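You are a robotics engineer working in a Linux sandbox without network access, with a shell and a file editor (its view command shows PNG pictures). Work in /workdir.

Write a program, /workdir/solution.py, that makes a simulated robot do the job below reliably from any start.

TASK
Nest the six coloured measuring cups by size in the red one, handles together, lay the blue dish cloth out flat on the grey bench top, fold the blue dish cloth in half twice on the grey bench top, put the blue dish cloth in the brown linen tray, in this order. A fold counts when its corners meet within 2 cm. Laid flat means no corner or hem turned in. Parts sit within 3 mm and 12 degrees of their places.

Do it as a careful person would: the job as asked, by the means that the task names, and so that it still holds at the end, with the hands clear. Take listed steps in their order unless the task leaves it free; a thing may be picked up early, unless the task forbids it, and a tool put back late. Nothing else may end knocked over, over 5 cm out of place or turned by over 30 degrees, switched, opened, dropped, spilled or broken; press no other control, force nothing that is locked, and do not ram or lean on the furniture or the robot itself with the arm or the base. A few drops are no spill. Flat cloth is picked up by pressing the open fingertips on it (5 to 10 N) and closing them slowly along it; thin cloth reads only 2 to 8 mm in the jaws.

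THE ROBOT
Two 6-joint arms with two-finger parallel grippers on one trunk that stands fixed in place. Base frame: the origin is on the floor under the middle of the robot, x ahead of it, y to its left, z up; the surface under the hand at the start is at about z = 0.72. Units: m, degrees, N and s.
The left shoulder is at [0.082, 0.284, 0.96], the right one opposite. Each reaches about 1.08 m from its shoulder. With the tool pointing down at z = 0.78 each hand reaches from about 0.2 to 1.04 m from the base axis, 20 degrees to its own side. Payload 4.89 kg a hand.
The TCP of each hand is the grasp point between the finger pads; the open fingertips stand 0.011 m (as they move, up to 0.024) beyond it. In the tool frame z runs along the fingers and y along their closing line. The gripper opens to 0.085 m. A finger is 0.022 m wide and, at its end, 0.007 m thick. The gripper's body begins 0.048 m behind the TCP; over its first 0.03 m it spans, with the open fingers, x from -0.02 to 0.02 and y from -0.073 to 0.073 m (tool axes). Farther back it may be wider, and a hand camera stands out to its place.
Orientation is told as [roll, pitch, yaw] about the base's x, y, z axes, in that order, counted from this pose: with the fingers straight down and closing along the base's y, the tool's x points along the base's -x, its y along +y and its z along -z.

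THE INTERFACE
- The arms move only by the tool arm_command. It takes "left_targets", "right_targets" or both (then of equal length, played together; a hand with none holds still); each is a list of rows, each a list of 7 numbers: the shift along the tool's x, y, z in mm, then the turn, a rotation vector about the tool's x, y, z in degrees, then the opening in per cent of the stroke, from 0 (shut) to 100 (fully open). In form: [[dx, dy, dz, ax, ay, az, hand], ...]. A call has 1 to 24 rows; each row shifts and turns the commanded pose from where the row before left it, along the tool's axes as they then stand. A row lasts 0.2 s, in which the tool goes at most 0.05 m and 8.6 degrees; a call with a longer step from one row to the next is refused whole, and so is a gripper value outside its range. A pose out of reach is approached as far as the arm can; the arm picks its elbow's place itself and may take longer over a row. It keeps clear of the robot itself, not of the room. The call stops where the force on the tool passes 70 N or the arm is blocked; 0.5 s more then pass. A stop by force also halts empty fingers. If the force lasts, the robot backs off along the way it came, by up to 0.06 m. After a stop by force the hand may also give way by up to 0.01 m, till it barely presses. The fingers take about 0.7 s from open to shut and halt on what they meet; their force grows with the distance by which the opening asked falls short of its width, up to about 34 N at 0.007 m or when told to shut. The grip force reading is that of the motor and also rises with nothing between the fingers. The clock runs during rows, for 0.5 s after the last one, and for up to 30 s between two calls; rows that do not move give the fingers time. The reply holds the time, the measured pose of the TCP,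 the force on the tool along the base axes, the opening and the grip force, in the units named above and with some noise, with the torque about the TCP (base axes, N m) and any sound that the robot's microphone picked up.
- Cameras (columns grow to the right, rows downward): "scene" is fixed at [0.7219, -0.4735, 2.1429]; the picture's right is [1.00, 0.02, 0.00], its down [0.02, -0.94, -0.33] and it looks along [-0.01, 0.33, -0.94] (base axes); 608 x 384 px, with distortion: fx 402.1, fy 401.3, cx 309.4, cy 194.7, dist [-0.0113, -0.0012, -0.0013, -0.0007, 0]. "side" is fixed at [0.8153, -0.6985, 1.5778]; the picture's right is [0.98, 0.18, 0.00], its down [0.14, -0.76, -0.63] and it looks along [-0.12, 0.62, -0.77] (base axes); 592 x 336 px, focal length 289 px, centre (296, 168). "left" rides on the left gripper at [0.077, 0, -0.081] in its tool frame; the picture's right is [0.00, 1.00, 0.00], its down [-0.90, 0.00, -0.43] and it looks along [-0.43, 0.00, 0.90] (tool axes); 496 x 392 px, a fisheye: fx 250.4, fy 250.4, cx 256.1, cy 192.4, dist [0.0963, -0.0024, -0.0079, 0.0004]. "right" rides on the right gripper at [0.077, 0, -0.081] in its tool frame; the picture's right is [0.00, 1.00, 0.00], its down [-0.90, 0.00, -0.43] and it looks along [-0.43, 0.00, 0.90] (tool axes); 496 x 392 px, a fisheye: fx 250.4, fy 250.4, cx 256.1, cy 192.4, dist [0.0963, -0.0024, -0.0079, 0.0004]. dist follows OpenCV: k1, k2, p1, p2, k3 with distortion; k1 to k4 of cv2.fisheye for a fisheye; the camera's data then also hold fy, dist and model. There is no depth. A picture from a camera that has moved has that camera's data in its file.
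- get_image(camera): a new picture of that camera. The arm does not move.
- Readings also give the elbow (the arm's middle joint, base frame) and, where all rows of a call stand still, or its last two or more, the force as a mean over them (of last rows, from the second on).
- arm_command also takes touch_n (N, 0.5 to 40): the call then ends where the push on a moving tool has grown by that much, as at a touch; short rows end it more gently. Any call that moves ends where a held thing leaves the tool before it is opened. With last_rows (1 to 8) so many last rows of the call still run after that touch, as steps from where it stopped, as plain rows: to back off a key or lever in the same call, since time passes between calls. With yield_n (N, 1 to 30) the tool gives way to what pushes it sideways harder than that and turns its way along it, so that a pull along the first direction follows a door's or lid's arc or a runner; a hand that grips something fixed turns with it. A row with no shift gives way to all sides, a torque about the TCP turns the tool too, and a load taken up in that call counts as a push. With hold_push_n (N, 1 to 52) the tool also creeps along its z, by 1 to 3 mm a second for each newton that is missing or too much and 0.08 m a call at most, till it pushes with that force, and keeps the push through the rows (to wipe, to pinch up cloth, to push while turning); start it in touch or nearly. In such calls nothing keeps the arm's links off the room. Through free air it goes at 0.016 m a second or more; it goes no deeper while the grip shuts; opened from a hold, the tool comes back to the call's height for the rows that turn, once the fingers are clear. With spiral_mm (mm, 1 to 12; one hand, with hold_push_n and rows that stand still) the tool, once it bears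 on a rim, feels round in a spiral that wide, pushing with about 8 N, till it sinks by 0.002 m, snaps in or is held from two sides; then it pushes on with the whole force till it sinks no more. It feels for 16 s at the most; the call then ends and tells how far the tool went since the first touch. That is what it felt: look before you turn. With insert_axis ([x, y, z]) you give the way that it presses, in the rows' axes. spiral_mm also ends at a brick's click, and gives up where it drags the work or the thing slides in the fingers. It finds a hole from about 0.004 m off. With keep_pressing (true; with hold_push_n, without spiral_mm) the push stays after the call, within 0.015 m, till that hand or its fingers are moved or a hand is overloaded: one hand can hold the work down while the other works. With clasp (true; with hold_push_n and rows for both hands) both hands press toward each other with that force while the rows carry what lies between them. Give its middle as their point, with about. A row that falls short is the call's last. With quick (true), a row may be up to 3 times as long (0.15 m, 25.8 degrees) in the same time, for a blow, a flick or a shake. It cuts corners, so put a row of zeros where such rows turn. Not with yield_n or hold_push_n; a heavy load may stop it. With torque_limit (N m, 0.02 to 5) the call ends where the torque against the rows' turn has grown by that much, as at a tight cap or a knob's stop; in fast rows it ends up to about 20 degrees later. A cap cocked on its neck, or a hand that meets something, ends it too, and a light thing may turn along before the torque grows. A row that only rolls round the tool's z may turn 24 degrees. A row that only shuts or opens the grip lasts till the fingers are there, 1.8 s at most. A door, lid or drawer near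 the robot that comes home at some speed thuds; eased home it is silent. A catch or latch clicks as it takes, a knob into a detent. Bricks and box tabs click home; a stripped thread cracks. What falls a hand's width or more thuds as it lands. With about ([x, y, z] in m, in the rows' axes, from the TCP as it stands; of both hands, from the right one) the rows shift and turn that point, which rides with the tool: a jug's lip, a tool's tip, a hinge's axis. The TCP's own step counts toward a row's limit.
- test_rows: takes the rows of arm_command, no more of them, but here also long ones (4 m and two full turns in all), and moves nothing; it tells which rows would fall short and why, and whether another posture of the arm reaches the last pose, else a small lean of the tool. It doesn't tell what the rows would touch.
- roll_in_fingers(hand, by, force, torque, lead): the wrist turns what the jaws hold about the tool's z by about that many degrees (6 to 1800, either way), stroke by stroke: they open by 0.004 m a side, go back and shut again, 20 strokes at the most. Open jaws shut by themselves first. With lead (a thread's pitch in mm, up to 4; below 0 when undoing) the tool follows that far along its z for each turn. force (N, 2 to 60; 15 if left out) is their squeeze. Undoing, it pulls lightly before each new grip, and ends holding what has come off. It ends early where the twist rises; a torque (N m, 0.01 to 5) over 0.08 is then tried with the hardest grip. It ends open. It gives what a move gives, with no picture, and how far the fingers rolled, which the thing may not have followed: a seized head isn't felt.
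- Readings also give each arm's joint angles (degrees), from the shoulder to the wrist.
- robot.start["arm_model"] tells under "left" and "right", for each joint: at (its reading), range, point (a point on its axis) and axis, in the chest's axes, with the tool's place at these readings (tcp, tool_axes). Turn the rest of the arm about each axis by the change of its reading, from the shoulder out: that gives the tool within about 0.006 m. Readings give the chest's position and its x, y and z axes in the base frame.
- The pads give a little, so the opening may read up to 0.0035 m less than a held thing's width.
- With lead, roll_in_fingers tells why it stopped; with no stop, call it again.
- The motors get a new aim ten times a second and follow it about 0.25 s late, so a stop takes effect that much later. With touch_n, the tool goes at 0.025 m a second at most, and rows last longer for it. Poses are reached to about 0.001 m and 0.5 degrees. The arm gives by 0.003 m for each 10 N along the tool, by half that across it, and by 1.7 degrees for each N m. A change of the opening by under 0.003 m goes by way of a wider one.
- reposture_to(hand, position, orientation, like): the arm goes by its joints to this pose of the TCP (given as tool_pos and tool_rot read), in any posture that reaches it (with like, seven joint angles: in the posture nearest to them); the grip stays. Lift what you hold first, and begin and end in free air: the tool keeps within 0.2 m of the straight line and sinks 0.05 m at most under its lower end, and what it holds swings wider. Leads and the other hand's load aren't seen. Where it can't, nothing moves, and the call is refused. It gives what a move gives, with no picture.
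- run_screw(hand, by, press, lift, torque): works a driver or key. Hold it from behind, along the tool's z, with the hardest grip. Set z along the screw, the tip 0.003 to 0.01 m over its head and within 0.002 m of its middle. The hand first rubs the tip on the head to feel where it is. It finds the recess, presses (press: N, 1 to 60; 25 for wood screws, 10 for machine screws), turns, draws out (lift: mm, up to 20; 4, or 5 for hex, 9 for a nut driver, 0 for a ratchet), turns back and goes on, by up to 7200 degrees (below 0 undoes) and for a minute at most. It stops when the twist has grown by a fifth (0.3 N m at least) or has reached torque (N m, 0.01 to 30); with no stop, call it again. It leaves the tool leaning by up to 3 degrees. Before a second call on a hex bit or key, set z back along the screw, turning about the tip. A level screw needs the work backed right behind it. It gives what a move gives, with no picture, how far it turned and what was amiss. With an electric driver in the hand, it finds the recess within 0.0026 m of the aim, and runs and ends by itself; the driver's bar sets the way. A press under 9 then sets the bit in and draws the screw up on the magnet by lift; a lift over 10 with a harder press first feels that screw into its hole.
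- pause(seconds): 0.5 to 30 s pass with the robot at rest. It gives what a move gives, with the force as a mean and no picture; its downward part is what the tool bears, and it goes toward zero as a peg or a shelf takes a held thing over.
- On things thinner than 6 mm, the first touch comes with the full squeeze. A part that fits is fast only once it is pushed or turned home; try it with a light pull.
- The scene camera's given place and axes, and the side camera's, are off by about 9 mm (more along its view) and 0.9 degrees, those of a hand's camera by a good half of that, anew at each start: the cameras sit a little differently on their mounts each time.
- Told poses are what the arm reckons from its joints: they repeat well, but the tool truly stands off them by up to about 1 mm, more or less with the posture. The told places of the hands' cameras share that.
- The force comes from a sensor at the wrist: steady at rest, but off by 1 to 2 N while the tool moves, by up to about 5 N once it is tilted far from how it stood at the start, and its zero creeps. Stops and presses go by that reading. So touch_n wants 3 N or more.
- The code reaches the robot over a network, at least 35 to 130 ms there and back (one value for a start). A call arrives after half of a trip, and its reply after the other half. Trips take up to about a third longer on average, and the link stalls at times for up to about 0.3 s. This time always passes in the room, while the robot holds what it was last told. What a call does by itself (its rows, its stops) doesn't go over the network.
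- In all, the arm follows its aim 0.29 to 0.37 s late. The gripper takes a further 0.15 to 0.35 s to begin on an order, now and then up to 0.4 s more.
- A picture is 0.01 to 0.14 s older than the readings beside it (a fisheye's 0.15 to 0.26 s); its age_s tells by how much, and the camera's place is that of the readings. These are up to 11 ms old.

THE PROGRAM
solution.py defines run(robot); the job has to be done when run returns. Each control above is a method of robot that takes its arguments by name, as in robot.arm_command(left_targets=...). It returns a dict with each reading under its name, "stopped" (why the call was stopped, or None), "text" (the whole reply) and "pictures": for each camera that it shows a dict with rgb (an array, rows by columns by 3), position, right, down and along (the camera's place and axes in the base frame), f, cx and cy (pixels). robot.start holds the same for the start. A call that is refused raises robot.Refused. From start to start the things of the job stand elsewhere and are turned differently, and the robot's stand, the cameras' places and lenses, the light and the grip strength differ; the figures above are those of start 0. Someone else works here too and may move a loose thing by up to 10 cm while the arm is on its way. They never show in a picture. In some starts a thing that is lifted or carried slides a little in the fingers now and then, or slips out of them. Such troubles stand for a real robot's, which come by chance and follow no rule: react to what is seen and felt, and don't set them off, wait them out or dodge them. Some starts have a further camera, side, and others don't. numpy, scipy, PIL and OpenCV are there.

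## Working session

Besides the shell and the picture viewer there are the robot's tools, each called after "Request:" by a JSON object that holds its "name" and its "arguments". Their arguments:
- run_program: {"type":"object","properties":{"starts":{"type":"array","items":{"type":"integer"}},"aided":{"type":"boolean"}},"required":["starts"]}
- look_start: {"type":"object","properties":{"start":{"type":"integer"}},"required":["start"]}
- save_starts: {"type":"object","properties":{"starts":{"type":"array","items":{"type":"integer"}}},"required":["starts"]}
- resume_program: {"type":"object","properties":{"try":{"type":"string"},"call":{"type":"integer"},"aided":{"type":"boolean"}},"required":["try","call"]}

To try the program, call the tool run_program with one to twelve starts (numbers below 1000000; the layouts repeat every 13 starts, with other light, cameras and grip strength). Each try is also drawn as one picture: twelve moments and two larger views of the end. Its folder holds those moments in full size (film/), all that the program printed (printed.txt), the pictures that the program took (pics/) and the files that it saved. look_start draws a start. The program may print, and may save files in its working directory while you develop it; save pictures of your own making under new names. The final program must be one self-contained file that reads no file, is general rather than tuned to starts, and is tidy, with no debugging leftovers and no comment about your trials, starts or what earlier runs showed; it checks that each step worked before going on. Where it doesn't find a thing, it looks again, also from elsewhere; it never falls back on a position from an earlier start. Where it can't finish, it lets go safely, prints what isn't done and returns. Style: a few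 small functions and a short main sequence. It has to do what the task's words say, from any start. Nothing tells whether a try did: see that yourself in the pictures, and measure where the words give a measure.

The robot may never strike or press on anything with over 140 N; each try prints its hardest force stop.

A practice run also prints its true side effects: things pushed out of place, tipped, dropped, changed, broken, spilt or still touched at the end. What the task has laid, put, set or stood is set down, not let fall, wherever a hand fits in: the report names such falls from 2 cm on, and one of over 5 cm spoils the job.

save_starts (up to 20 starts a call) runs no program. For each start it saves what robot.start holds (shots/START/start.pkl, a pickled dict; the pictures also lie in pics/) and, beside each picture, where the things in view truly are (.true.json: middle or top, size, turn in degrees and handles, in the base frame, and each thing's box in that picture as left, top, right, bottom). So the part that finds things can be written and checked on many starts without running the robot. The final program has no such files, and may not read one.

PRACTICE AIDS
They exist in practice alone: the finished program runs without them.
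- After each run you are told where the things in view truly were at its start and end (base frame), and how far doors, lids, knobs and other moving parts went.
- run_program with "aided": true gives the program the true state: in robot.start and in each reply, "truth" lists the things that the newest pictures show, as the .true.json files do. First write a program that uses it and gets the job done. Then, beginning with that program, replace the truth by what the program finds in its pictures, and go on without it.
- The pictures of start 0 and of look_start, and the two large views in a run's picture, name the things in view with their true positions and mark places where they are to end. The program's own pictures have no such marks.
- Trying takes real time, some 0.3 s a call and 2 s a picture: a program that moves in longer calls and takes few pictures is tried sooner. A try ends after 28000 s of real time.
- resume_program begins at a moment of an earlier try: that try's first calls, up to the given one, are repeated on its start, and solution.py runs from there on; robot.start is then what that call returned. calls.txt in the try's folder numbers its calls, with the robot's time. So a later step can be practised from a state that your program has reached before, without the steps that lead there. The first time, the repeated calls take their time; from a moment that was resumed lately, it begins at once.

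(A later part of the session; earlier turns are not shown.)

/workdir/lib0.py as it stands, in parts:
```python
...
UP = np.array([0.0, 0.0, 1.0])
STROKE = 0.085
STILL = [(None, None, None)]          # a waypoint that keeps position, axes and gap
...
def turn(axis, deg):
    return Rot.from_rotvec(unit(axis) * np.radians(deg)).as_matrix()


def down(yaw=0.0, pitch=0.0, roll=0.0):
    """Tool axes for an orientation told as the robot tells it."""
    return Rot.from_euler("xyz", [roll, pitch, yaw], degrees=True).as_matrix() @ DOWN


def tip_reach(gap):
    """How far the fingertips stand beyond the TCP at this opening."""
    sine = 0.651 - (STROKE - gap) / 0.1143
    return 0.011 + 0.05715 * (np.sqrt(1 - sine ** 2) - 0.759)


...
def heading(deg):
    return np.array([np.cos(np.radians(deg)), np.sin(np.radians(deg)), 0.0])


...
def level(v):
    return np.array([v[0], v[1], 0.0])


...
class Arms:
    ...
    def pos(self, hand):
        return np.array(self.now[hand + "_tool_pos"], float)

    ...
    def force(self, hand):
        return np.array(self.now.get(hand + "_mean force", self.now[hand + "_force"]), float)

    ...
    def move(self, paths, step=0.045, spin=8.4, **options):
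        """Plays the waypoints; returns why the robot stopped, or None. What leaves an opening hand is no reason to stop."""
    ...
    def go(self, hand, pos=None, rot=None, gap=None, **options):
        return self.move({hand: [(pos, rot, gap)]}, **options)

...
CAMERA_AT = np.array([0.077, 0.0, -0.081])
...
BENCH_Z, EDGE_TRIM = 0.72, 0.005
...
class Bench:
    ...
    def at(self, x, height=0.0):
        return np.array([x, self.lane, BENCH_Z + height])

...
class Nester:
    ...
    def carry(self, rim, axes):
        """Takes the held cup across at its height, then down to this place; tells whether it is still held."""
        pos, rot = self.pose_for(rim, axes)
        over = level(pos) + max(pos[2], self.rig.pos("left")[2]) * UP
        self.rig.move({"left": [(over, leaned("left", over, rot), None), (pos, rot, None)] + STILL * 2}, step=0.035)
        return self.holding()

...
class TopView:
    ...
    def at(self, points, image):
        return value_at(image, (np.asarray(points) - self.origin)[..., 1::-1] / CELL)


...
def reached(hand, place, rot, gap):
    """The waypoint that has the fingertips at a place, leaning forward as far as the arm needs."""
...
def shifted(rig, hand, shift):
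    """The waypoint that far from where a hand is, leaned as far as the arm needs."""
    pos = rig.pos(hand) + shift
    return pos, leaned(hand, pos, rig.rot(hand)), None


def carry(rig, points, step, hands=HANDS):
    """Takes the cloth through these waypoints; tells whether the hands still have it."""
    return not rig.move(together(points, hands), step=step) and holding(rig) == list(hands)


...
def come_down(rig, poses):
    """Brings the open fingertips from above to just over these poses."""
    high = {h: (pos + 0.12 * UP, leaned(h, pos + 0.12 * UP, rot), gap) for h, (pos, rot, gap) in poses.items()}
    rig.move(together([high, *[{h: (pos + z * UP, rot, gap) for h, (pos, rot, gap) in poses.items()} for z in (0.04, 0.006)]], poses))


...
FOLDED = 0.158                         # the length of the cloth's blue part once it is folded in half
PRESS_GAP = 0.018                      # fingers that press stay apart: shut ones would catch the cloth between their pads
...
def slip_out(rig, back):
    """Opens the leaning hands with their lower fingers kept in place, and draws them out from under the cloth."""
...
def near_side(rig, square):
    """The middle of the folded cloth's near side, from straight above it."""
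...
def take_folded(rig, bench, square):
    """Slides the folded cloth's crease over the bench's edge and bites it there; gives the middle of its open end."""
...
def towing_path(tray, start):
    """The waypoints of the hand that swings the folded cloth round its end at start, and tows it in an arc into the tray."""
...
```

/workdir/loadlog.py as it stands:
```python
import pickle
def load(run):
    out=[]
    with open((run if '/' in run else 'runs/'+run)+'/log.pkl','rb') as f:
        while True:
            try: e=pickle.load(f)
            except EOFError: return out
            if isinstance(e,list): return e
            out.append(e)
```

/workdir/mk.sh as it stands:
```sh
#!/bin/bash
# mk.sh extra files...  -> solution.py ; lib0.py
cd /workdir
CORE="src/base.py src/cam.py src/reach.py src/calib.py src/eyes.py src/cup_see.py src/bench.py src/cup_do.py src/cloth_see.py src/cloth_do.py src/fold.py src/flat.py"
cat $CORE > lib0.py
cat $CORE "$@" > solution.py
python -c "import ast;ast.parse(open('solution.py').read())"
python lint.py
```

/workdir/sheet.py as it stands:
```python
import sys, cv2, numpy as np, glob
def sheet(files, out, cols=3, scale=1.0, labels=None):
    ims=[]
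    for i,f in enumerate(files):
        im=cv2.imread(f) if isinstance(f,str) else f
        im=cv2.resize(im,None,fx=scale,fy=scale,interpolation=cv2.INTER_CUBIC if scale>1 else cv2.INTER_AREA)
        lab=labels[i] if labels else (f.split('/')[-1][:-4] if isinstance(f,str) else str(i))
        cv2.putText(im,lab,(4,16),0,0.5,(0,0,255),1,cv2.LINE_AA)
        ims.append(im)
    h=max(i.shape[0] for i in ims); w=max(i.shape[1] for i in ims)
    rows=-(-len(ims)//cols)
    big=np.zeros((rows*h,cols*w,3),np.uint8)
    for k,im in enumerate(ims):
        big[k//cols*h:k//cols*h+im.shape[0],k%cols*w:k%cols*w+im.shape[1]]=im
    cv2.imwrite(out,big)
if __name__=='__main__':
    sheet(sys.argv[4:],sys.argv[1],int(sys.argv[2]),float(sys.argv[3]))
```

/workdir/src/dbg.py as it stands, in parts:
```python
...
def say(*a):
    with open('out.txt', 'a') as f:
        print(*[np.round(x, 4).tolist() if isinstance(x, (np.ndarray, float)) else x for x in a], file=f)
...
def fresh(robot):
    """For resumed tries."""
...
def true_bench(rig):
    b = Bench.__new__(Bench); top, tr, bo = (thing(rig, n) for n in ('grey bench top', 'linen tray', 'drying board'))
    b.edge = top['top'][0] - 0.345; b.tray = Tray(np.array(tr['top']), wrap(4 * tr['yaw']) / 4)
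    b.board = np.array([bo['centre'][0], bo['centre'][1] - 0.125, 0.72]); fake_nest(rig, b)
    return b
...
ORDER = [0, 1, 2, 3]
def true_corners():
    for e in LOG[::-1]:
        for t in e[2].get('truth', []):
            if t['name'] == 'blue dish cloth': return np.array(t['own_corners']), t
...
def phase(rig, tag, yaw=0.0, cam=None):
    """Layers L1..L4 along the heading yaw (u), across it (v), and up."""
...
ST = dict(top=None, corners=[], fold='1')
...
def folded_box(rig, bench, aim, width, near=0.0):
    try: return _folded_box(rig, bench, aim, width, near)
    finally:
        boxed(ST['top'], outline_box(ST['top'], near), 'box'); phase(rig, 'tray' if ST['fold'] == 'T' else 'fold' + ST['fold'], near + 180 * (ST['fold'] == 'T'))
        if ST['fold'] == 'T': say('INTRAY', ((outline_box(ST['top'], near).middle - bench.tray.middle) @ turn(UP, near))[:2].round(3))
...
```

```bash
cd /workdir; cat src/expN.py
```

```text
def watch(rig, crease):
    """Left camera looks along the bench's edge at the crease."""
    rot = turn([1, 0, 0], -72) @ down(90)
    eye = crease + [0.0, 0.26, 0.14]
    rig.move({'left': [(eye - rot @ CAMERA_AT + 0.1 * UP, rot, STROKE), (eye - rot @ CAMERA_AT, rot, STROKE)]})
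def slow_bite(rig, hem, lean, deeper, low=-0.029):
    def at(depth, height, gap=0.08):
        across = np.cos(np.radians(lean)) * heading(0) + np.sin(np.radians(lean)) * UP
        return pair(level(hem) + depth * heading(0) + (BENCH_Z + height) * UP + gap / 2 * across, 0, 0, IN, lean, gap)
    R = ['right']
    rig.move(together([at(0.05, 0.18), at(-0.016, 0.06), *[at(-0.016, low)] * 2], R)); phase(rig, 'down', 0, 'left')
    rig.move(together([at(0.012 + deeper, low)], R), step=0.008); phase(rig, 'under', 0, 'left')
    path = [at(deeper + np.interp(gap, [0.028, 0.06], [0.024, 0.012]), np.interp(gap, [0.028, 0.08], [0.014, low]), gap) for gap in np.linspace(0.08, 0, 21)]
    for a in range(0, 20, 4):
        rig.move({h: jaws_first(p) for h, p in together(path[a:a + 5], R).items()}); phase(rig, 'g%d_' % (rig.width('right') * 1000), 0, 'left')
def run(robot):
    rig = fresh(robot); bench = true_bench(rig); ST['fold'] = '2'
    square = folded_box(rig, bench, bench.at(bench.edge + 0.2), FOLDED)
    ORDER[:] = np.argsort(true_corners()[0][:, 2])[[1, 0, 3, 2]]
    end = take_folded(rig, bench, square)
    path, way = towing_path(bench.tray, end); n = len(path)
    cuts = [0, 2, (n - 21) // 2 + 1, n - 21, n - 13, n - 5, n - 4, n - 3, n]
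    for a, b in zip(cuts, cuts[1:]):
        carry(rig, path[a:b] + path[b - 1:b], 0.012, ['right'])
        phase(rig, 'tow%d_' % b, bearing(rig.rot('right')[:, 2]), 'right')
    slip_out(rig, 0.022 * heading(way) + 0.035 * UP)
    try: folded_box(rig, bench, bench.tray.middle, FOLDED, way)
    except Spoilt: pass
```

```bash
cd /workdir && cat src/cloth_see.py src/bench.py src/eyes.py
```

```text
SIDE = 0.333                           # the cloth's side
PERIOD = 0.0393                        # of its stripes; the one along a hem is white, the opposite one blue
CELL = 0.002                           # grain of the top views
HEM_STEP = 0.015
Spot = namedtuple("Spot", "pos hems kind fit")         # on the cloth's outline; hems: along the stripes, then across them


def stripes(across):
    """How blue the cloth is at this distance from the hem that has a blue stripe."""
    return np.clip((0.0128 - np.abs((across + 0.0042 + PERIOD / 2) % PERIOD - PERIOD / 2)) / 0.004 + 0.5, 0, 1)


def blueness(rgb):
    """From 0 to 1 for each pixel: how much it has the blue of the cloth."""
    logs = np.log(rgb.astype(np.float32) + 6)
    logs -= np.median(logs[::4, ::4].reshape(-1, 3) - logs[::4, ::4, 1].reshape(-1, 1), axis=0)
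    tint = np.minimum(logs[..., 2] - logs[..., 0], 3.0 * (logs[..., 1] - logs[..., 0]))
    return np.clip((cv2.GaussianBlur(tint, (0, 0), 0.5) - 0.15) / 0.42, 0, 1)


def disc(radius):
    size = 2 * int(round(radius / CELL)) + 1
    return cv2.getStructuringElement(cv2.MORPH_ELLIPSE, (size, size))


class TopView:
    """The cloth as seen from straight above, on a grid round a point of the bench."""

    def __init__(self, view, middle, reach=0.32):
        count = int(reach / CELL)
        self.origin = np.asarray(middle, float) - [count * CELL, count * CELL, 0]
        self.points = self.place(np.stack(np.mgrid[:2 * count + 1, :2 * count + 1], -1))
        blue = view.sample(self.points, blueness(view.rgb))
        solid = cv2.morphologyEx((blue > 0.6).astype(np.uint8), cv2.MORPH_OPEN, np.ones((2, 2), np.uint8))
        labels, count = ndimage.label(cv2.morphologyEx(solid, cv2.MORPH_CLOSE, disc(0.014)))
        sizes = np.bincount(labels.ravel(), minlength=2)[1:]
        self.mask = ndimage.binary_fill_holes(labels == 1 + sizes.argmax())
        self.blue = blue * cv2.dilate(self.mask.astype(np.uint8), disc(0.024))
        self.soft = cv2.GaussianBlur(self.blue, (0, 0), 0.6)
        self.area = self.mask.sum() * CELL ** 2
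        self.body = self.points[self.mask]

    def place(self, cells):
        cells = np.asarray(cells, float)
        return self.origin + np.concatenate([cells * CELL, np.zeros_like(cells[..., :1])], -1)

    def at(self, points, image):
        return value_at(image, (np.asarray(points) - self.origin)[..., 1::-1] / CELL)


def weave(along, across, kind):
    """How blue the flat cloth is at these distances from the two hems of a corner."""
    inside = ramp(np.minimum(along, SIDE - along), 0.004) * ramp(np.minimum(across, SIDE - across), 0.004)
    return inside * stripes(SIDE - across if kind else across)


def corner_window(along, across):
    near = (np.minimum(along, across) > -0.028) & (np.maximum(along, across) < 0.075) & (along + across < 0.095)
    return near * (0.4 + (np.hypot(along, across) < 0.04))


def fit_patch(top, spot, run, window):
    """Fits a spot that lies this far along and across the stripes from its corner; a fit of 1 is perfect."""
    along, across = np.meshgrid(*[np.arange(-0.027, 0.075, CELL)] * 2)
    weight = window(along, across)
    along, across, weight = (v[weight > 0] for v in (along, across, weight))
    blue = weave(along + run[0], across + run[1], spot.kind)

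    def misfit(x):
        first, second = spot.hems @ turn(UP, -np.degrees(x[2]))
        return top.at(spot.pos + level(x) + along[:, None] * first + across[:, None] * second, top.soft) - blue

    x, left = solve(misfit, np.zeros(3), 0.5, (np.zeros(3), np.array([150.0, 150.0, 1.0])), rounds=6)
    return Spot(spot.pos + level(x), spot.hems @ turn(UP, -np.degrees(x[2])), spot.kind,
                1 - np.average(left ** 2, weights=weight) / 0.25)


def trace_hem(top, corner, hem):
    """Follows one hem from a corner for as long as it lies open on the bench; gives (length, spot) pairs."""
    def window(*offsets):
        return (np.abs(offsets[hem]) < 0.02) * (np.abs(offsets[1 - hem] - 0.014) < 0.03)

    spot, trace, misses = corner, [], 0
    for length in np.arange(HEM_STEP, SIDE - 0.01, HEM_STEP):
        ahead = spot._replace(pos=spot.pos + HEM_STEP * spot.hems[hem])
        spot = fit_patch(top, ahead, np.eye(2)[hem] * length, window)
        if spot.fit > 0.84 and spot.hems[hem] @ ahead.hems[hem] > 0.96:
            trace.append((length, spot))
            misses = 0
        elif (misses := misses + 1) > 2:
            break
        else:
            spot = ahead
    return trace


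def find_corners(top, least=0.8):
    """The corners that lie open on the bench, best first."""
    rows, cols = np.nonzero(top.mask)
    padded = np.pad(top.blue, 60)[rows.min():rows.max() + 121, cols.min():cols.max() + 121][::2, ::2]
    offsets = np.stack(np.mgrid[-22:23, -22:23], -1) * 2 * CELL
    scores, guesses = [], []
    for angle, kind, side in itertools.product(range(0, 360, 6), (0, 1), (90, -90)):
        hems = np.array([heading(angle), heading(angle + side)])
        along, across = np.moveaxis(offsets @ hems[:, :2].T, 2, 0)
        blue, weight = weave(along, across, kind).astype(np.float32), corner_window(along, across).astype(np.float32)
        error = (cv2.matchTemplate(padded ** 2, weight, cv2.TM_CCORR) + np.sum(weight * blue ** 2)
                 - 2 * cv2.matchTemplate(padded, weight * blue, cv2.TM_CCORR))
        scores.append(1 - error / weight.sum() / 0.25)
        guesses.append((hems, kind, 0))
    best, which = np.max(scores, axis=0), np.argmax(scores, axis=0)
    peaks = np.argwhere((best == ndimage.maximum_filter(best, 9)) & (best > least - 0.15))
    rough = [Spot(top.place(2 * cell + [rows.min() - 16, cols.min() - 16]), *guesses[which[tuple(cell)]]) for cell in peaks]
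    corners = []
    for corner in sorted((fit_patch(top, spot, (0, 0), corner_window) for spot in rough), key=lambda c: -c.fit):
        if corner.fit > least and all(np.linalg.norm(corner.pos - c.pos) > 0.05 for c in corners):
            corners.append(corner)
    return corners


def find_tips(top):
    """The points where the cloth's outline sticks out, as (place, direction into the cloth, bluntness)."""
    outline = max(cv2.findContours(top.mask.astype(np.uint8), cv2.RETR_EXTERNAL, cv2.CHAIN_APPROX_NONE)[0], key=len)
    cells = outline[:, 0, ::-1]
    window = disc(0.05).astype(np.float32)
    cover = cv2.filter2D(top.mask.astype(np.float32), -1, window / window.sum())[cells[:, 0], cells[:, 1]]
    tips = []
    for i in np.argsort(cover):
        place = top.place(cells[i])
        if cover[i] < 0.52 and all(np.linalg.norm(place - tip[0]) > 0.06 for tip in tips):
            near = top.body[np.linalg.norm(top.body - place, axis=1) < 0.055]
            tips.append((place, unit(near.mean(axis=0) - place), cover[i]))
    return tips


def closer_corner(view, corner):
    """A corner as a close look shows it, or None."""
    def window(along, across):
        return (np.minimum(along, across) > -0.01) * (np.maximum(along, across) < 0.055) * (np.maximum(along, across) > 0.02)

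    top = TopView(view, level(corner.pos) + (BENCH_Z + 0.002) * UP, 0.12)
    for spot in find_corners(top, 0.72) if top.area > 0.002 else []:
        if np.linalg.norm(spot.pos - corner.pos) < 0.04 and spot.hems.sum(axis=0) @ corner.hems.sum(axis=0) > 1.8:
            return fit_patch(top, spot, (0, 0), window)


def see_corner(rig, bench, corner):
    """A corner from close above, or None."""
    hand = bench.nearer_hand(corner.pos)
    for distance in (0.25, 0.3):
        if spot := closer_corner(rig.look(hand, corner.pos + 0.02 * corner.hems.sum(axis=0), distance), corner):
            return spot
        hand = other(hand) if abs(corner.pos[1]) < 0.1 else hand


def quarter_points(view, corner):
    """The points of the open cloth in the quarter that has this corner. Its white is a little warmer than the bench's grey."""
    points = corner.pos + np.stack(np.meshgrid(*[np.arange(-0.03, 0.17, 0.001)] * 2), -1) @ corner.hems
    logs = np.log(cv2.GaussianBlur(view.rgb.astype(np.float32), (0, 0), 0.8) + 6)
    warmth, blue = view.sample(points, logs[..., 0] - logs[..., 2]), view.sample(points, blueness(view.rgb)) > 0.5
    white = (np.abs(warmth - np.percentile(warmth[55:130, 55:130], 90)) < 0.028) & (ndimage.distance_transform_edt(~blue) < 14)
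    light, square = view.sample(points, logs[..., 2]), np.ones((5, 5), np.uint8)
    cloth = ((blue | white) & (light > np.median(light[55:130, 55:130]) - 0.7)).astype(np.uint8)
    cloth = cv2.morphologyEx(cv2.morphologyEx(cloth, cv2.MORPH_CLOSE, square), cv2.MORPH_OPEN, square)
    labels = ndimage.label(cloth)[0]
    return points[labels == 1 + np.bincount(labels.ravel(), minlength=2)[1:].argmax()]


def see_cloth(rig, bench, aim):
    """A top view of the cloth, from over the place where it is expected or else from over where it shows."""
    detours = [bench.at(bench.edge + 0.2), bench.tray.middle, bench.at(bench.edge + 0.45), bench.cups]
    for _ in range(8):
        aim = level(aim) + (BENCH_Z + 0.001) * UP
        view = rig.look("right", aim - [0.02, 0, 0], 0.5)
        top = TopView(view, aim)
        if top.area > 0.06 * SIDE ** 2:
            middle = (top.body.min(axis=0) + top.body.max(axis=0)) / 2
            if np.linalg.norm(middle - aim) < 0.09:
                bench.update(Colours(view))
                return top
            aim = middle
        elif detours:
            aim = detours.pop(0)
    raise Stuck("the cloth is nowhere in sight")


BENCH_Z, EDGE_TRIM = 0.72, 0.005
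TRAY_SIDE, TRAY_WALL, TRAY_FLOOR = 0.22, 0.03, 0.005
BOARD_HALF, BOARD_HEIGHT = 0.17, 0.012
Tray = namedtuple("Tray", "middle yaw")


def bench_grid(xs, ys, height=0.0, cell=0.002):
    x, y = np.meshgrid(np.arange(*xs, cell), np.arange(*ys, cell), indexing="ij")
    return np.stack([x, y, np.full(x.shape, BENCH_Z + height)], axis=-1)


def find_edge(colours, low, high):
    """The x of the bench top's near edge, between these two, or None: a sharp step between grey bands, all along the picture."""
    _, y, height = colours.view.pos - BENCH_Z * UP
    grid = bench_grid((low, high), (y - height / 2, y + height / 2), cell=height / 250)
    strips = np.log(cv2.blur(colours.view.sample(grid, colours.rgb), (15, 1)) + 1)
    grey = ndimage.minimum_filter1d(colours.view.sample(grid, (colours.vivid < 0.25).astype(np.float32)), 21, axis=0)
    bands = ndimage.median_filter(strips, (9, 1, 1))
    sharp = np.linalg.norm(strips[9:-5] - strips[5:-9], axis=2)
    lasting = np.linalg.norm(bands[14:] - bands[:-14], axis=2)
    clear = np.percentile(np.minimum(sharp, 1.2 * lasting) * grey[7:-7], 45, axis=1)
    return grid[7 + clear.argmax(), 0, 0] + EDGE_TRIM if clear.max() > 0.04 else None


def wooden_patches(colours, edge, height):
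    """The brown patches on the bench, each as its points at that height."""
    grid = bench_grid((edge + 0.01, edge + 0.62), (-0.68, 0.55), height)
    brown = colours.view.sample(grid, colours.like(25, 26, 0.22).astype(np.float32)) > 0.5
    labels, count = ndimage.label(ndimage.binary_fill_holes(cv2.morphologyEx(brown.astype(np.uint8), cv2.MORPH_OPEN, np.ones((3, 3)))))
    return [grid[labels == label] for label in np.nonzero(np.bincount(labels.ravel()) > 4000)[0] if label]


def find_tray(colours, edge, limit):
    """The tray by its rim, right of y = limit, or None. The far sides count: the near ones show with their wall."""
    for points in sorted(wooden_patches(colours, edge, TRAY_WALL), key=lambda patch: patch[:, 1].mean()):
        _, sides, angle = cv2.minAreaRect(points[:, :2].astype(np.float32))
        if points[:, 1].mean() < limit and all(-0.015 < side - TRAY_SIDE < 0.035 for side in sides):
            yaw = wrap(4 * angle) / 4
            middle = (BENCH_Z + TRAY_FLOOR) * UP
            for axis in (heading(yaw), heading(yaw + 90)):
                low, high = np.min(points @ axis), np.max(points @ axis)
                share = ramp(colours.view.pos @ axis - (low + high) / 2, 0.3)
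                middle = middle + axis * (share * (low + TRAY_SIDE / 2) + (1 - share) * (high - TRAY_SIDE / 2))
            return Tray(middle, yaw)


def find_board(colours, edge, tray):
    """The middle of the board's side that faces the tray, or None."""
    for points in wooden_patches(colours, edge, 0):
        xs = np.unique(points[:, 0])
        if points[:, 1].min() > tray.middle[1] + TRAY_SIDE and xs[-1] - xs[0] > 1.8 * BOARD_HALF:
            ys = np.array([points[points[:, 0] == x, 1].min() for x in xs])
            return np.array([xs[0] + BOARD_HALF, np.percentile(ys, 25), BENCH_Z])


class Bench:
    """The bench top's near edge, the tray, and the lane for the cloth between the tray and the cups' board."""

    def __init__(self, rig):
        self.edge = self.tray = self.board = self.nest = None
        for aim in ((0.47, -0.15), (0.56, -0.08), (0.51, 0.0), (0.6, -0.2), (0.45, -0.3), (0.7, -0.1)):
            colours = Colours(rig.look("right", np.array([*aim, BENCH_Z]), 0.5))
            if not self.edge and (rough := find_edge(colours, 0.28, 0.68)):
                closer = Colours(rig.look("right", np.array([rough + 0.02, -0.05, BENCH_Z]), 0.24))
                self.edge = find_edge(closer, rough - 0.03, rough + 0.035)
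            elif self.edge and self.update(colours):
                return
        raise Stuck("the bench, its board and the tray can't be made out")

    def update(self, colours):
        """Takes over what this picture shows of the tray and the board; tells whether both are known."""
        self.tray = find_tray(colours, self.edge, 0 if self.board is None else self.board[1] - 0.1) or self.tray
        board = self.tray and find_board(colours, self.edge, self.tray)
        self.board = self.board if board is None else board
        return self.board is not None

    @property
    def cups(self):
        return self.board + [0.04, 0.2, 0.04]

    @property
    def lane(self):
        turned = np.radians(self.tray.yaw)
        return (self.board[1] + self.tray.middle[1] + TRAY_SIDE / 2 * (np.cos(turned) + abs(np.sin(turned)))) / 2

    def at(self, x, height=0.0):
        return np.array([x, self.lane, BENCH_Z + height])

    def nearer_hand(self, place):
        return HANDS[int(place[1] < self.lane)]

    def room(self, pos, rot, gap):
        """How clear a hand that closes at this pose is of the tray's wall, the cups and their board, and of the near edge."""
        fingers = np.vstack([finger_points(pos, rot, opening) for opening in np.linspace(0, gap, 6)])
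        balls = np.r_[np.c_[fingers, np.zeros(len(fingers))], np.c_[pos + HAND_BALLS[2:, :3] @ rot.T, HAND_BALLS[2:, 3]]]
        off = np.abs((balls[:, :3] - self.tray.middle) @ turn(UP, self.tray.yaw))[:, :2].max(axis=1)
        tray = np.maximum(np.abs(off - TRAY_SIDE / 2 + 0.004) - 0.004, balls[:, 2] - BENCH_Z - TRAY_WALL)
        x, y, z = (balls[:, :3] - self.board).T
        board = np.max([np.abs(x) - BOARD_HALF, -y, z - BOARD_HEIGHT], axis=0)
        things = np.min([tray, board, cup_distance(self.nest, balls[:, :3]) - 0.005], axis=0)
        return min((things - balls[:, 3]).min(), fingers[::4, 0].min() - self.edge + 0.006)


PARK = {"left": np.array([0.52, 0.40, 1.0]), "right": np.array([0.52, -0.40, 1.0])}
SIGHT = np.array([-0.14, 0.0, 0.99])   # the middle of what a hand camera sees past its fingers, in tool axes


def other(hand):
    return HANDS[hand == "left"]


class Rig(Arms):
    """The arms with their hand cameras."""

    def __init__(self, robot):
        super().__init__(robot)
        self.mount = {h: find_mount(robot.start["pictures"][h]) for h in HANDS}

    def view(self, hand):
        """A new picture of a hand's camera, placed by the best mount found so far."""
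        picture = self.picture(hand)
        if self.mount[hand][1] > 0.22 and self.width(hand) > STROKE - 0.0003:
            self.mount[hand] = min(self.mount[hand], find_mount(picture), key=lambda found: found[1])
        view = View(picture)
        view.pos, view.axes = mounted(self.pos(hand), self.rot(hand), self.mount[hand][0])
        return view

    def look(self, hand, target, distance, yaw=0.0, park=True):
        """Looks at a point from as straight above as the arm reaches; the other hand gets out of the way."""
        axis = np.cross(unit(level(target - ARM_BASE[hand])), UP)
        roll = wrist_roll(hand, target, down(yaw))
        yaw -= np.sign(roll) * max(abs(roll) - FULL_ROLL + 20, 0)
        for lean in range(0, 50, 2):
            rot = turn(axis, lean) @ down(yaw) @ turn([0, 1, 0], 8)
            pos = target - rot @ (distance * SIGHT + CAMERA_AT)
            if reaches(hand, pos, rot):
                break
        paths = {hand: [(pos, rot, None)] + STILL * 2}
        if park:
            paths[other(hand)] = [(PARK[other(hand)], down(), None)]
        self.move(paths)
        return self.view(hand)
```

```bash
cd /workdir
cat > src/expO.py <<'E'

def watch(rig, crease):
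    """Left camera looks along the bench's edge at the crease."""
    rot = turn([1, 0, 0], -72) @ down(90)
    eye = crease + [0.0, 0.26, 0.14]
    rig.move({'left': [(eye - rot @ CAMERA_AT + 0.1 * UP, rot, STROKE), (eye - rot @ CAMERA_AT, rot, STROKE)]})
def iron(rig, place, yaw, force):
    come_down(rig, {'right': reached('right', level(place) + (BENCH_Z + 0.025) * UP, down(yaw), PRESS_GAP)})
    rig.go('right', rig.pos('right') - 0.035 * UP, step=0.005, touch_n=force)
    say('IRON', rig.pos('right')[2] - tip_reach(PRESS_GAP) - BENCH_Z, rig.force('right'))
    rig.move({'right': STILL * 5}, hold_push_n=force)
    say('IRON', rig.pos('right')[2] - tip_reach(PRESS_GAP) - BENCH_Z, rig.force('right')); phase(rig, 'iron', 0, 'left')
    rig.move({'right': [shifted(rig, 'right', 0.08 * UP)] + STILL}); phase(rig, 'ironed', 0, 'left')
def run(robot):
    rig = fresh(robot); bench = true_bench(rig); ST['fold'] = '2'
    square = folded_box(rig, bench, bench.at(bench.edge + 0.2), FOLDED)
    ORDER[:] = np.argsort(true_corners()[0][:, 2])[[1, 0, 3, 2]]
    side = near_side(rig, square)
    watch(rig, side); phase(rig, 'before', 0, 'left')
    iron(rig, side + 0.016 * heading(square.yaw), square.yaw, 10)
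    end = take_folded(rig, bench, square)
    path, way = towing_path(bench.tray, end)
    carry(rig, path, 0.012, ['right'])
    slip_out(rig, 0.022 * heading(way) + 0.035 * UP)
    try: folded_box(rig, bench, bench.tray.middle, FOLDED, way)
    except Spoilt: pass
E
./mk.sh src/dbg.py src/expO.py; cat row.py crop.py
```

```text
unused ['nest_cups', 'fold_twice', 'put_in_tray', 'lay_flat', 'STEPS', 'do_job']
CLASH with dbg {'folded_box'}
"""row.py SCALE run idx... : logged pictures side by side -> view/a.png"""
import sys,pickle,cv2,numpy as np
from sheet import sheet
from loadlog import load
L=load(sys.argv[2]); ims=[];labs=[]
for i in map(int,sys.argv[3:]):
    tag,cam,r=L[i]; im=r['pictures'][cam]['rgb'][:,:,::-1].astype(np.float32)
    if cam=='side': im=cv2.resize(im[20:270,90:406],(496,392),interpolation=cv2.INTER_CUBIC)
    ims.append(np.clip(im*min(2,235/np.percentile(im,99)),0,255).astype(np.uint8)); labs.append(f'#{i} {tag} {cam}')
s=float(sys.argv[1]); sheet(ims,'view/a.png',min(len(ims),int(1950/(496*s))),s,labs)
"""crop.py SCALE x0,y0,x1,y1 run:idx ... -> view/a.png"""
import sys,cv2,numpy as np
from sheet import sheet
from loadlog import load
s=float(sys.argv[1]); x0,y0,x1,y1=map(int,sys.argv[2].split(',')); ims=[];labs=[];C={}
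for a in sys.argv[3:]:
    run,idx=a.split(':'); L=C.setdefault(run,None) or load('runs/'+run); C[run]=L
    for i in map(int,idx.split(',')):
        tag,cam,r=L[i]; im=r['pictures'][cam]['rgb'][:,:,::-1].astype(np.float32)
        im=np.clip(im*min(2,235/np.percentile(im,99)),0,255).astype(np.uint8)[y0:y1,x0:x1]
        im=cv2.resize(im,None,fx=s,fy=s,interpolation=cv2.INTER_CUBIC); cv2.putText(im,f'{run[-3:]} #{i} {tag}',(2,12),0,0.45,(0,0,255),1); ims.append(np.pad(im,((0,2),(0,2),(0,0))))
n=max(1,1950//ims[0].shape[1]); n=min(n,len(ims))
while len(ims)%n: ims.append(ims[0]*0)
cv2.imwrite('view/a.png',np.vstack([np.hstack(ims[i:i+n]) for i in range(0,len(ims),n)]))
```

Request:
{"name": "resume_program", "arguments": {"try": "052_start222", "call": 216, "aided": true}}

```text
start 222: the program ran to its end; ended at 514 s after 36 calls; force stops 0; side effects: none; picture: runs/058_start222/film.png
truly, at the start (base frame, m): orange nesting cup middle [0.764, 0.463, 0.75], turned 46.0 degrees; yellow nesting cup middle [0.519, 0.34, 0.76], turned -90.0 degrees; green nesting cup middle [0.827, 0.186, 0.76], turned -31.0 degrees; blue nesting cup middle [0.623, 0.336, 0.76], turned -90.0 degrees; purple nesting cup middle [0.571, 0.255, 0.76], turned 90.0 degrees; blue dish cloth middle [0.612, -0.096, 0.741], its own corners [[0.55, -0.092, 0.721], [0.564, -0.186, 0.721], [0.636, -0.17, 0.721], [0.697, 0.012, 0.721]], 22% lying open; grey bench top top [0.789, -0.04, 0.72], turned -90.0 degrees; linen tray top [0.718, -0.419, 0.725], turned -90.0 degrees; red nesting cup middle [0.675, 0.245, 0.76], turned 90.0 degrees; drying board middle [0.644, 0.295, 0.726], turned -90.0 degrees; brown linen tray middle [0.718, -0.419, 0.735], turned -90.0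 degrees
truly, at the end (base frame, m): orange nesting cup middle [0.679, 0.252, 0.764], turned 90.0 degrees; yellow nesting cup middle [0.678, 0.254, 0.768], turned 91.0 degrees; green nesting cup middle [0.677, 0.255, 0.772], turned 90.0 degrees; blue nesting cup middle [0.677, 0.257, 0.776], turned 91.0 degrees; purple nesting cup middle [0.678, 0.261, 0.78], turned 91.0 degrees; blue dish cloth middle [0.717, -0.411, 0.729], its own corners [[0.803, -0.335, 0.726], [0.796, -0.335, 0.73], [0.797, -0.332, 0.729], [0.801, -0.332, 0.727]], 26% lying open; grey bench top top [0.789, -0.04, 0.72], turned -90.0 degrees; linen tray top [0.718, -0.419, 0.725], turned -90.0 degrees; drying board middle [0.644, 0.295, 0.726], turned -90.0 degrees; red nesting cup middle [0.678, 0.249, 0.76], turned 91.0 degrees; brown linen tray middle [0.718, -0.419, 0.735], turned -90.0 degrees
```

```bash
cd /workdir && cut -c1-200 runs/058_start222/out.txt; python - <<'E'
from loadlog import load
L=load('runs/058_start222'); print([(i,e[0],e[1]) for i,e in enumerate(L)])
E
```

```text
SEE 0 #2 box t 442.9 area 0.213 [] ('open', 0.26, [2, 4, 5, 6, 7, 8], 0.737) None
BOX box [0.647, -0.064] yaw -2.9 depth 0.145 width 0.170 filled 0.96 [[0.733, -0.155, 0.721], [0.726, -0.153, 0.725], [0.73, -0.151, 0.724], [0.733, -0.154, 0.723]]
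PH #2 fold2     2   -2   1 |   -5    0   5 |   -1    2   4 |    2   -1   3 | 8 [85.0, 85.0] 0.737 442.9
SIDE [0.568, -0.06] box -6 true [0.002, 0.003]
!!SHORT left 449.7 [0.5677, 0.1463, 0.7627] [0.5724, 0.1477, 0.7763] None 0.085 [-2.0, -3.9, 43.2]
PH #4 before    2   -1   3 |    2   -2   1 |   -5    0   5 |   -1    2   4 | 8 [85.0, 85.0] 0.737 449.7
IRON 0.006 [0.1, -0.5, 4.1]
IRON 0.0054 [0.38, -0.27, 8.29]
PH #5 iron      2   -1   3 |    2   -2   1 |   -5    0   5 |   -1    2   4 | 8 [85.0, 18.3] 0.744 456.3
PH #6 ironed    2   -1   3 |    2   -2   1 |   -5    0   5 |   -1    2   4 | 8 [85.0, 18.3] 0.738 457.9
SIDE [0.567, -0.06] box -7 true [0.003, 0.003]
PH #8 slid      2   -1   3 |    2   -2   1 |   -4    0   5 |   -1    2   4 | 7 [85.0, 65.1] 0.735 475.1
DROOP [[5.0, 2.0], [6.0, -2.0]]
TAB T True [85.0, 5.5] 486.1
PH #9 taken     3   -1   3 |    3   -2   1 |   -4    0   5 |   -1    2   4 | 8 [85.0, 5.5] 0.762 486.1
PH #10 laidT     1   -2   7 |   -1   -4   6 |   -1    3  10 |    2    2   9 | 8 [85.0, 4.3] 0.762 505.8
SEE 1 #11 box t 513.8 area 0.222 [] ('open', 0.26, [3, 4, 4, 7, 7, 8], 0.743) None
BOX box [0.714, -0.416] yaw -91.0 depth 0.149 width 0.173 filled 0.96 [[0.803, -0.335, 0.726], [0.796, -0.335, 0.73], [0.797, -0.332, 0.729], [0.801, -0.332, 0.727]]
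PH #11 tray      2   -2   7 |   -2   -4   6 |   -2    3  10 |    2    2   9 | 8 [85.0, 40.6] 0.743 513.8
INTRAY [-0.004, -0.003]
[(0, 'view', 'left'), (1, 'view', 'right'), (2, 'view', 'right'), (3, 'view', 'right'), (4, 'before', 'left'), (5, 'iron', 'left'), (6, 'ironed', 'left'), (7, 'view', 'right'), (8, 'slid', 'right'), (9, 'taken', 'right'), (10, 'laidT', 'right'), (11, 'view', 'right')]
```

```bash
cd /workdir && python crop.py 1.6 60,60,440,300 058_start222:4,5,6
```

```text
(no output)
```

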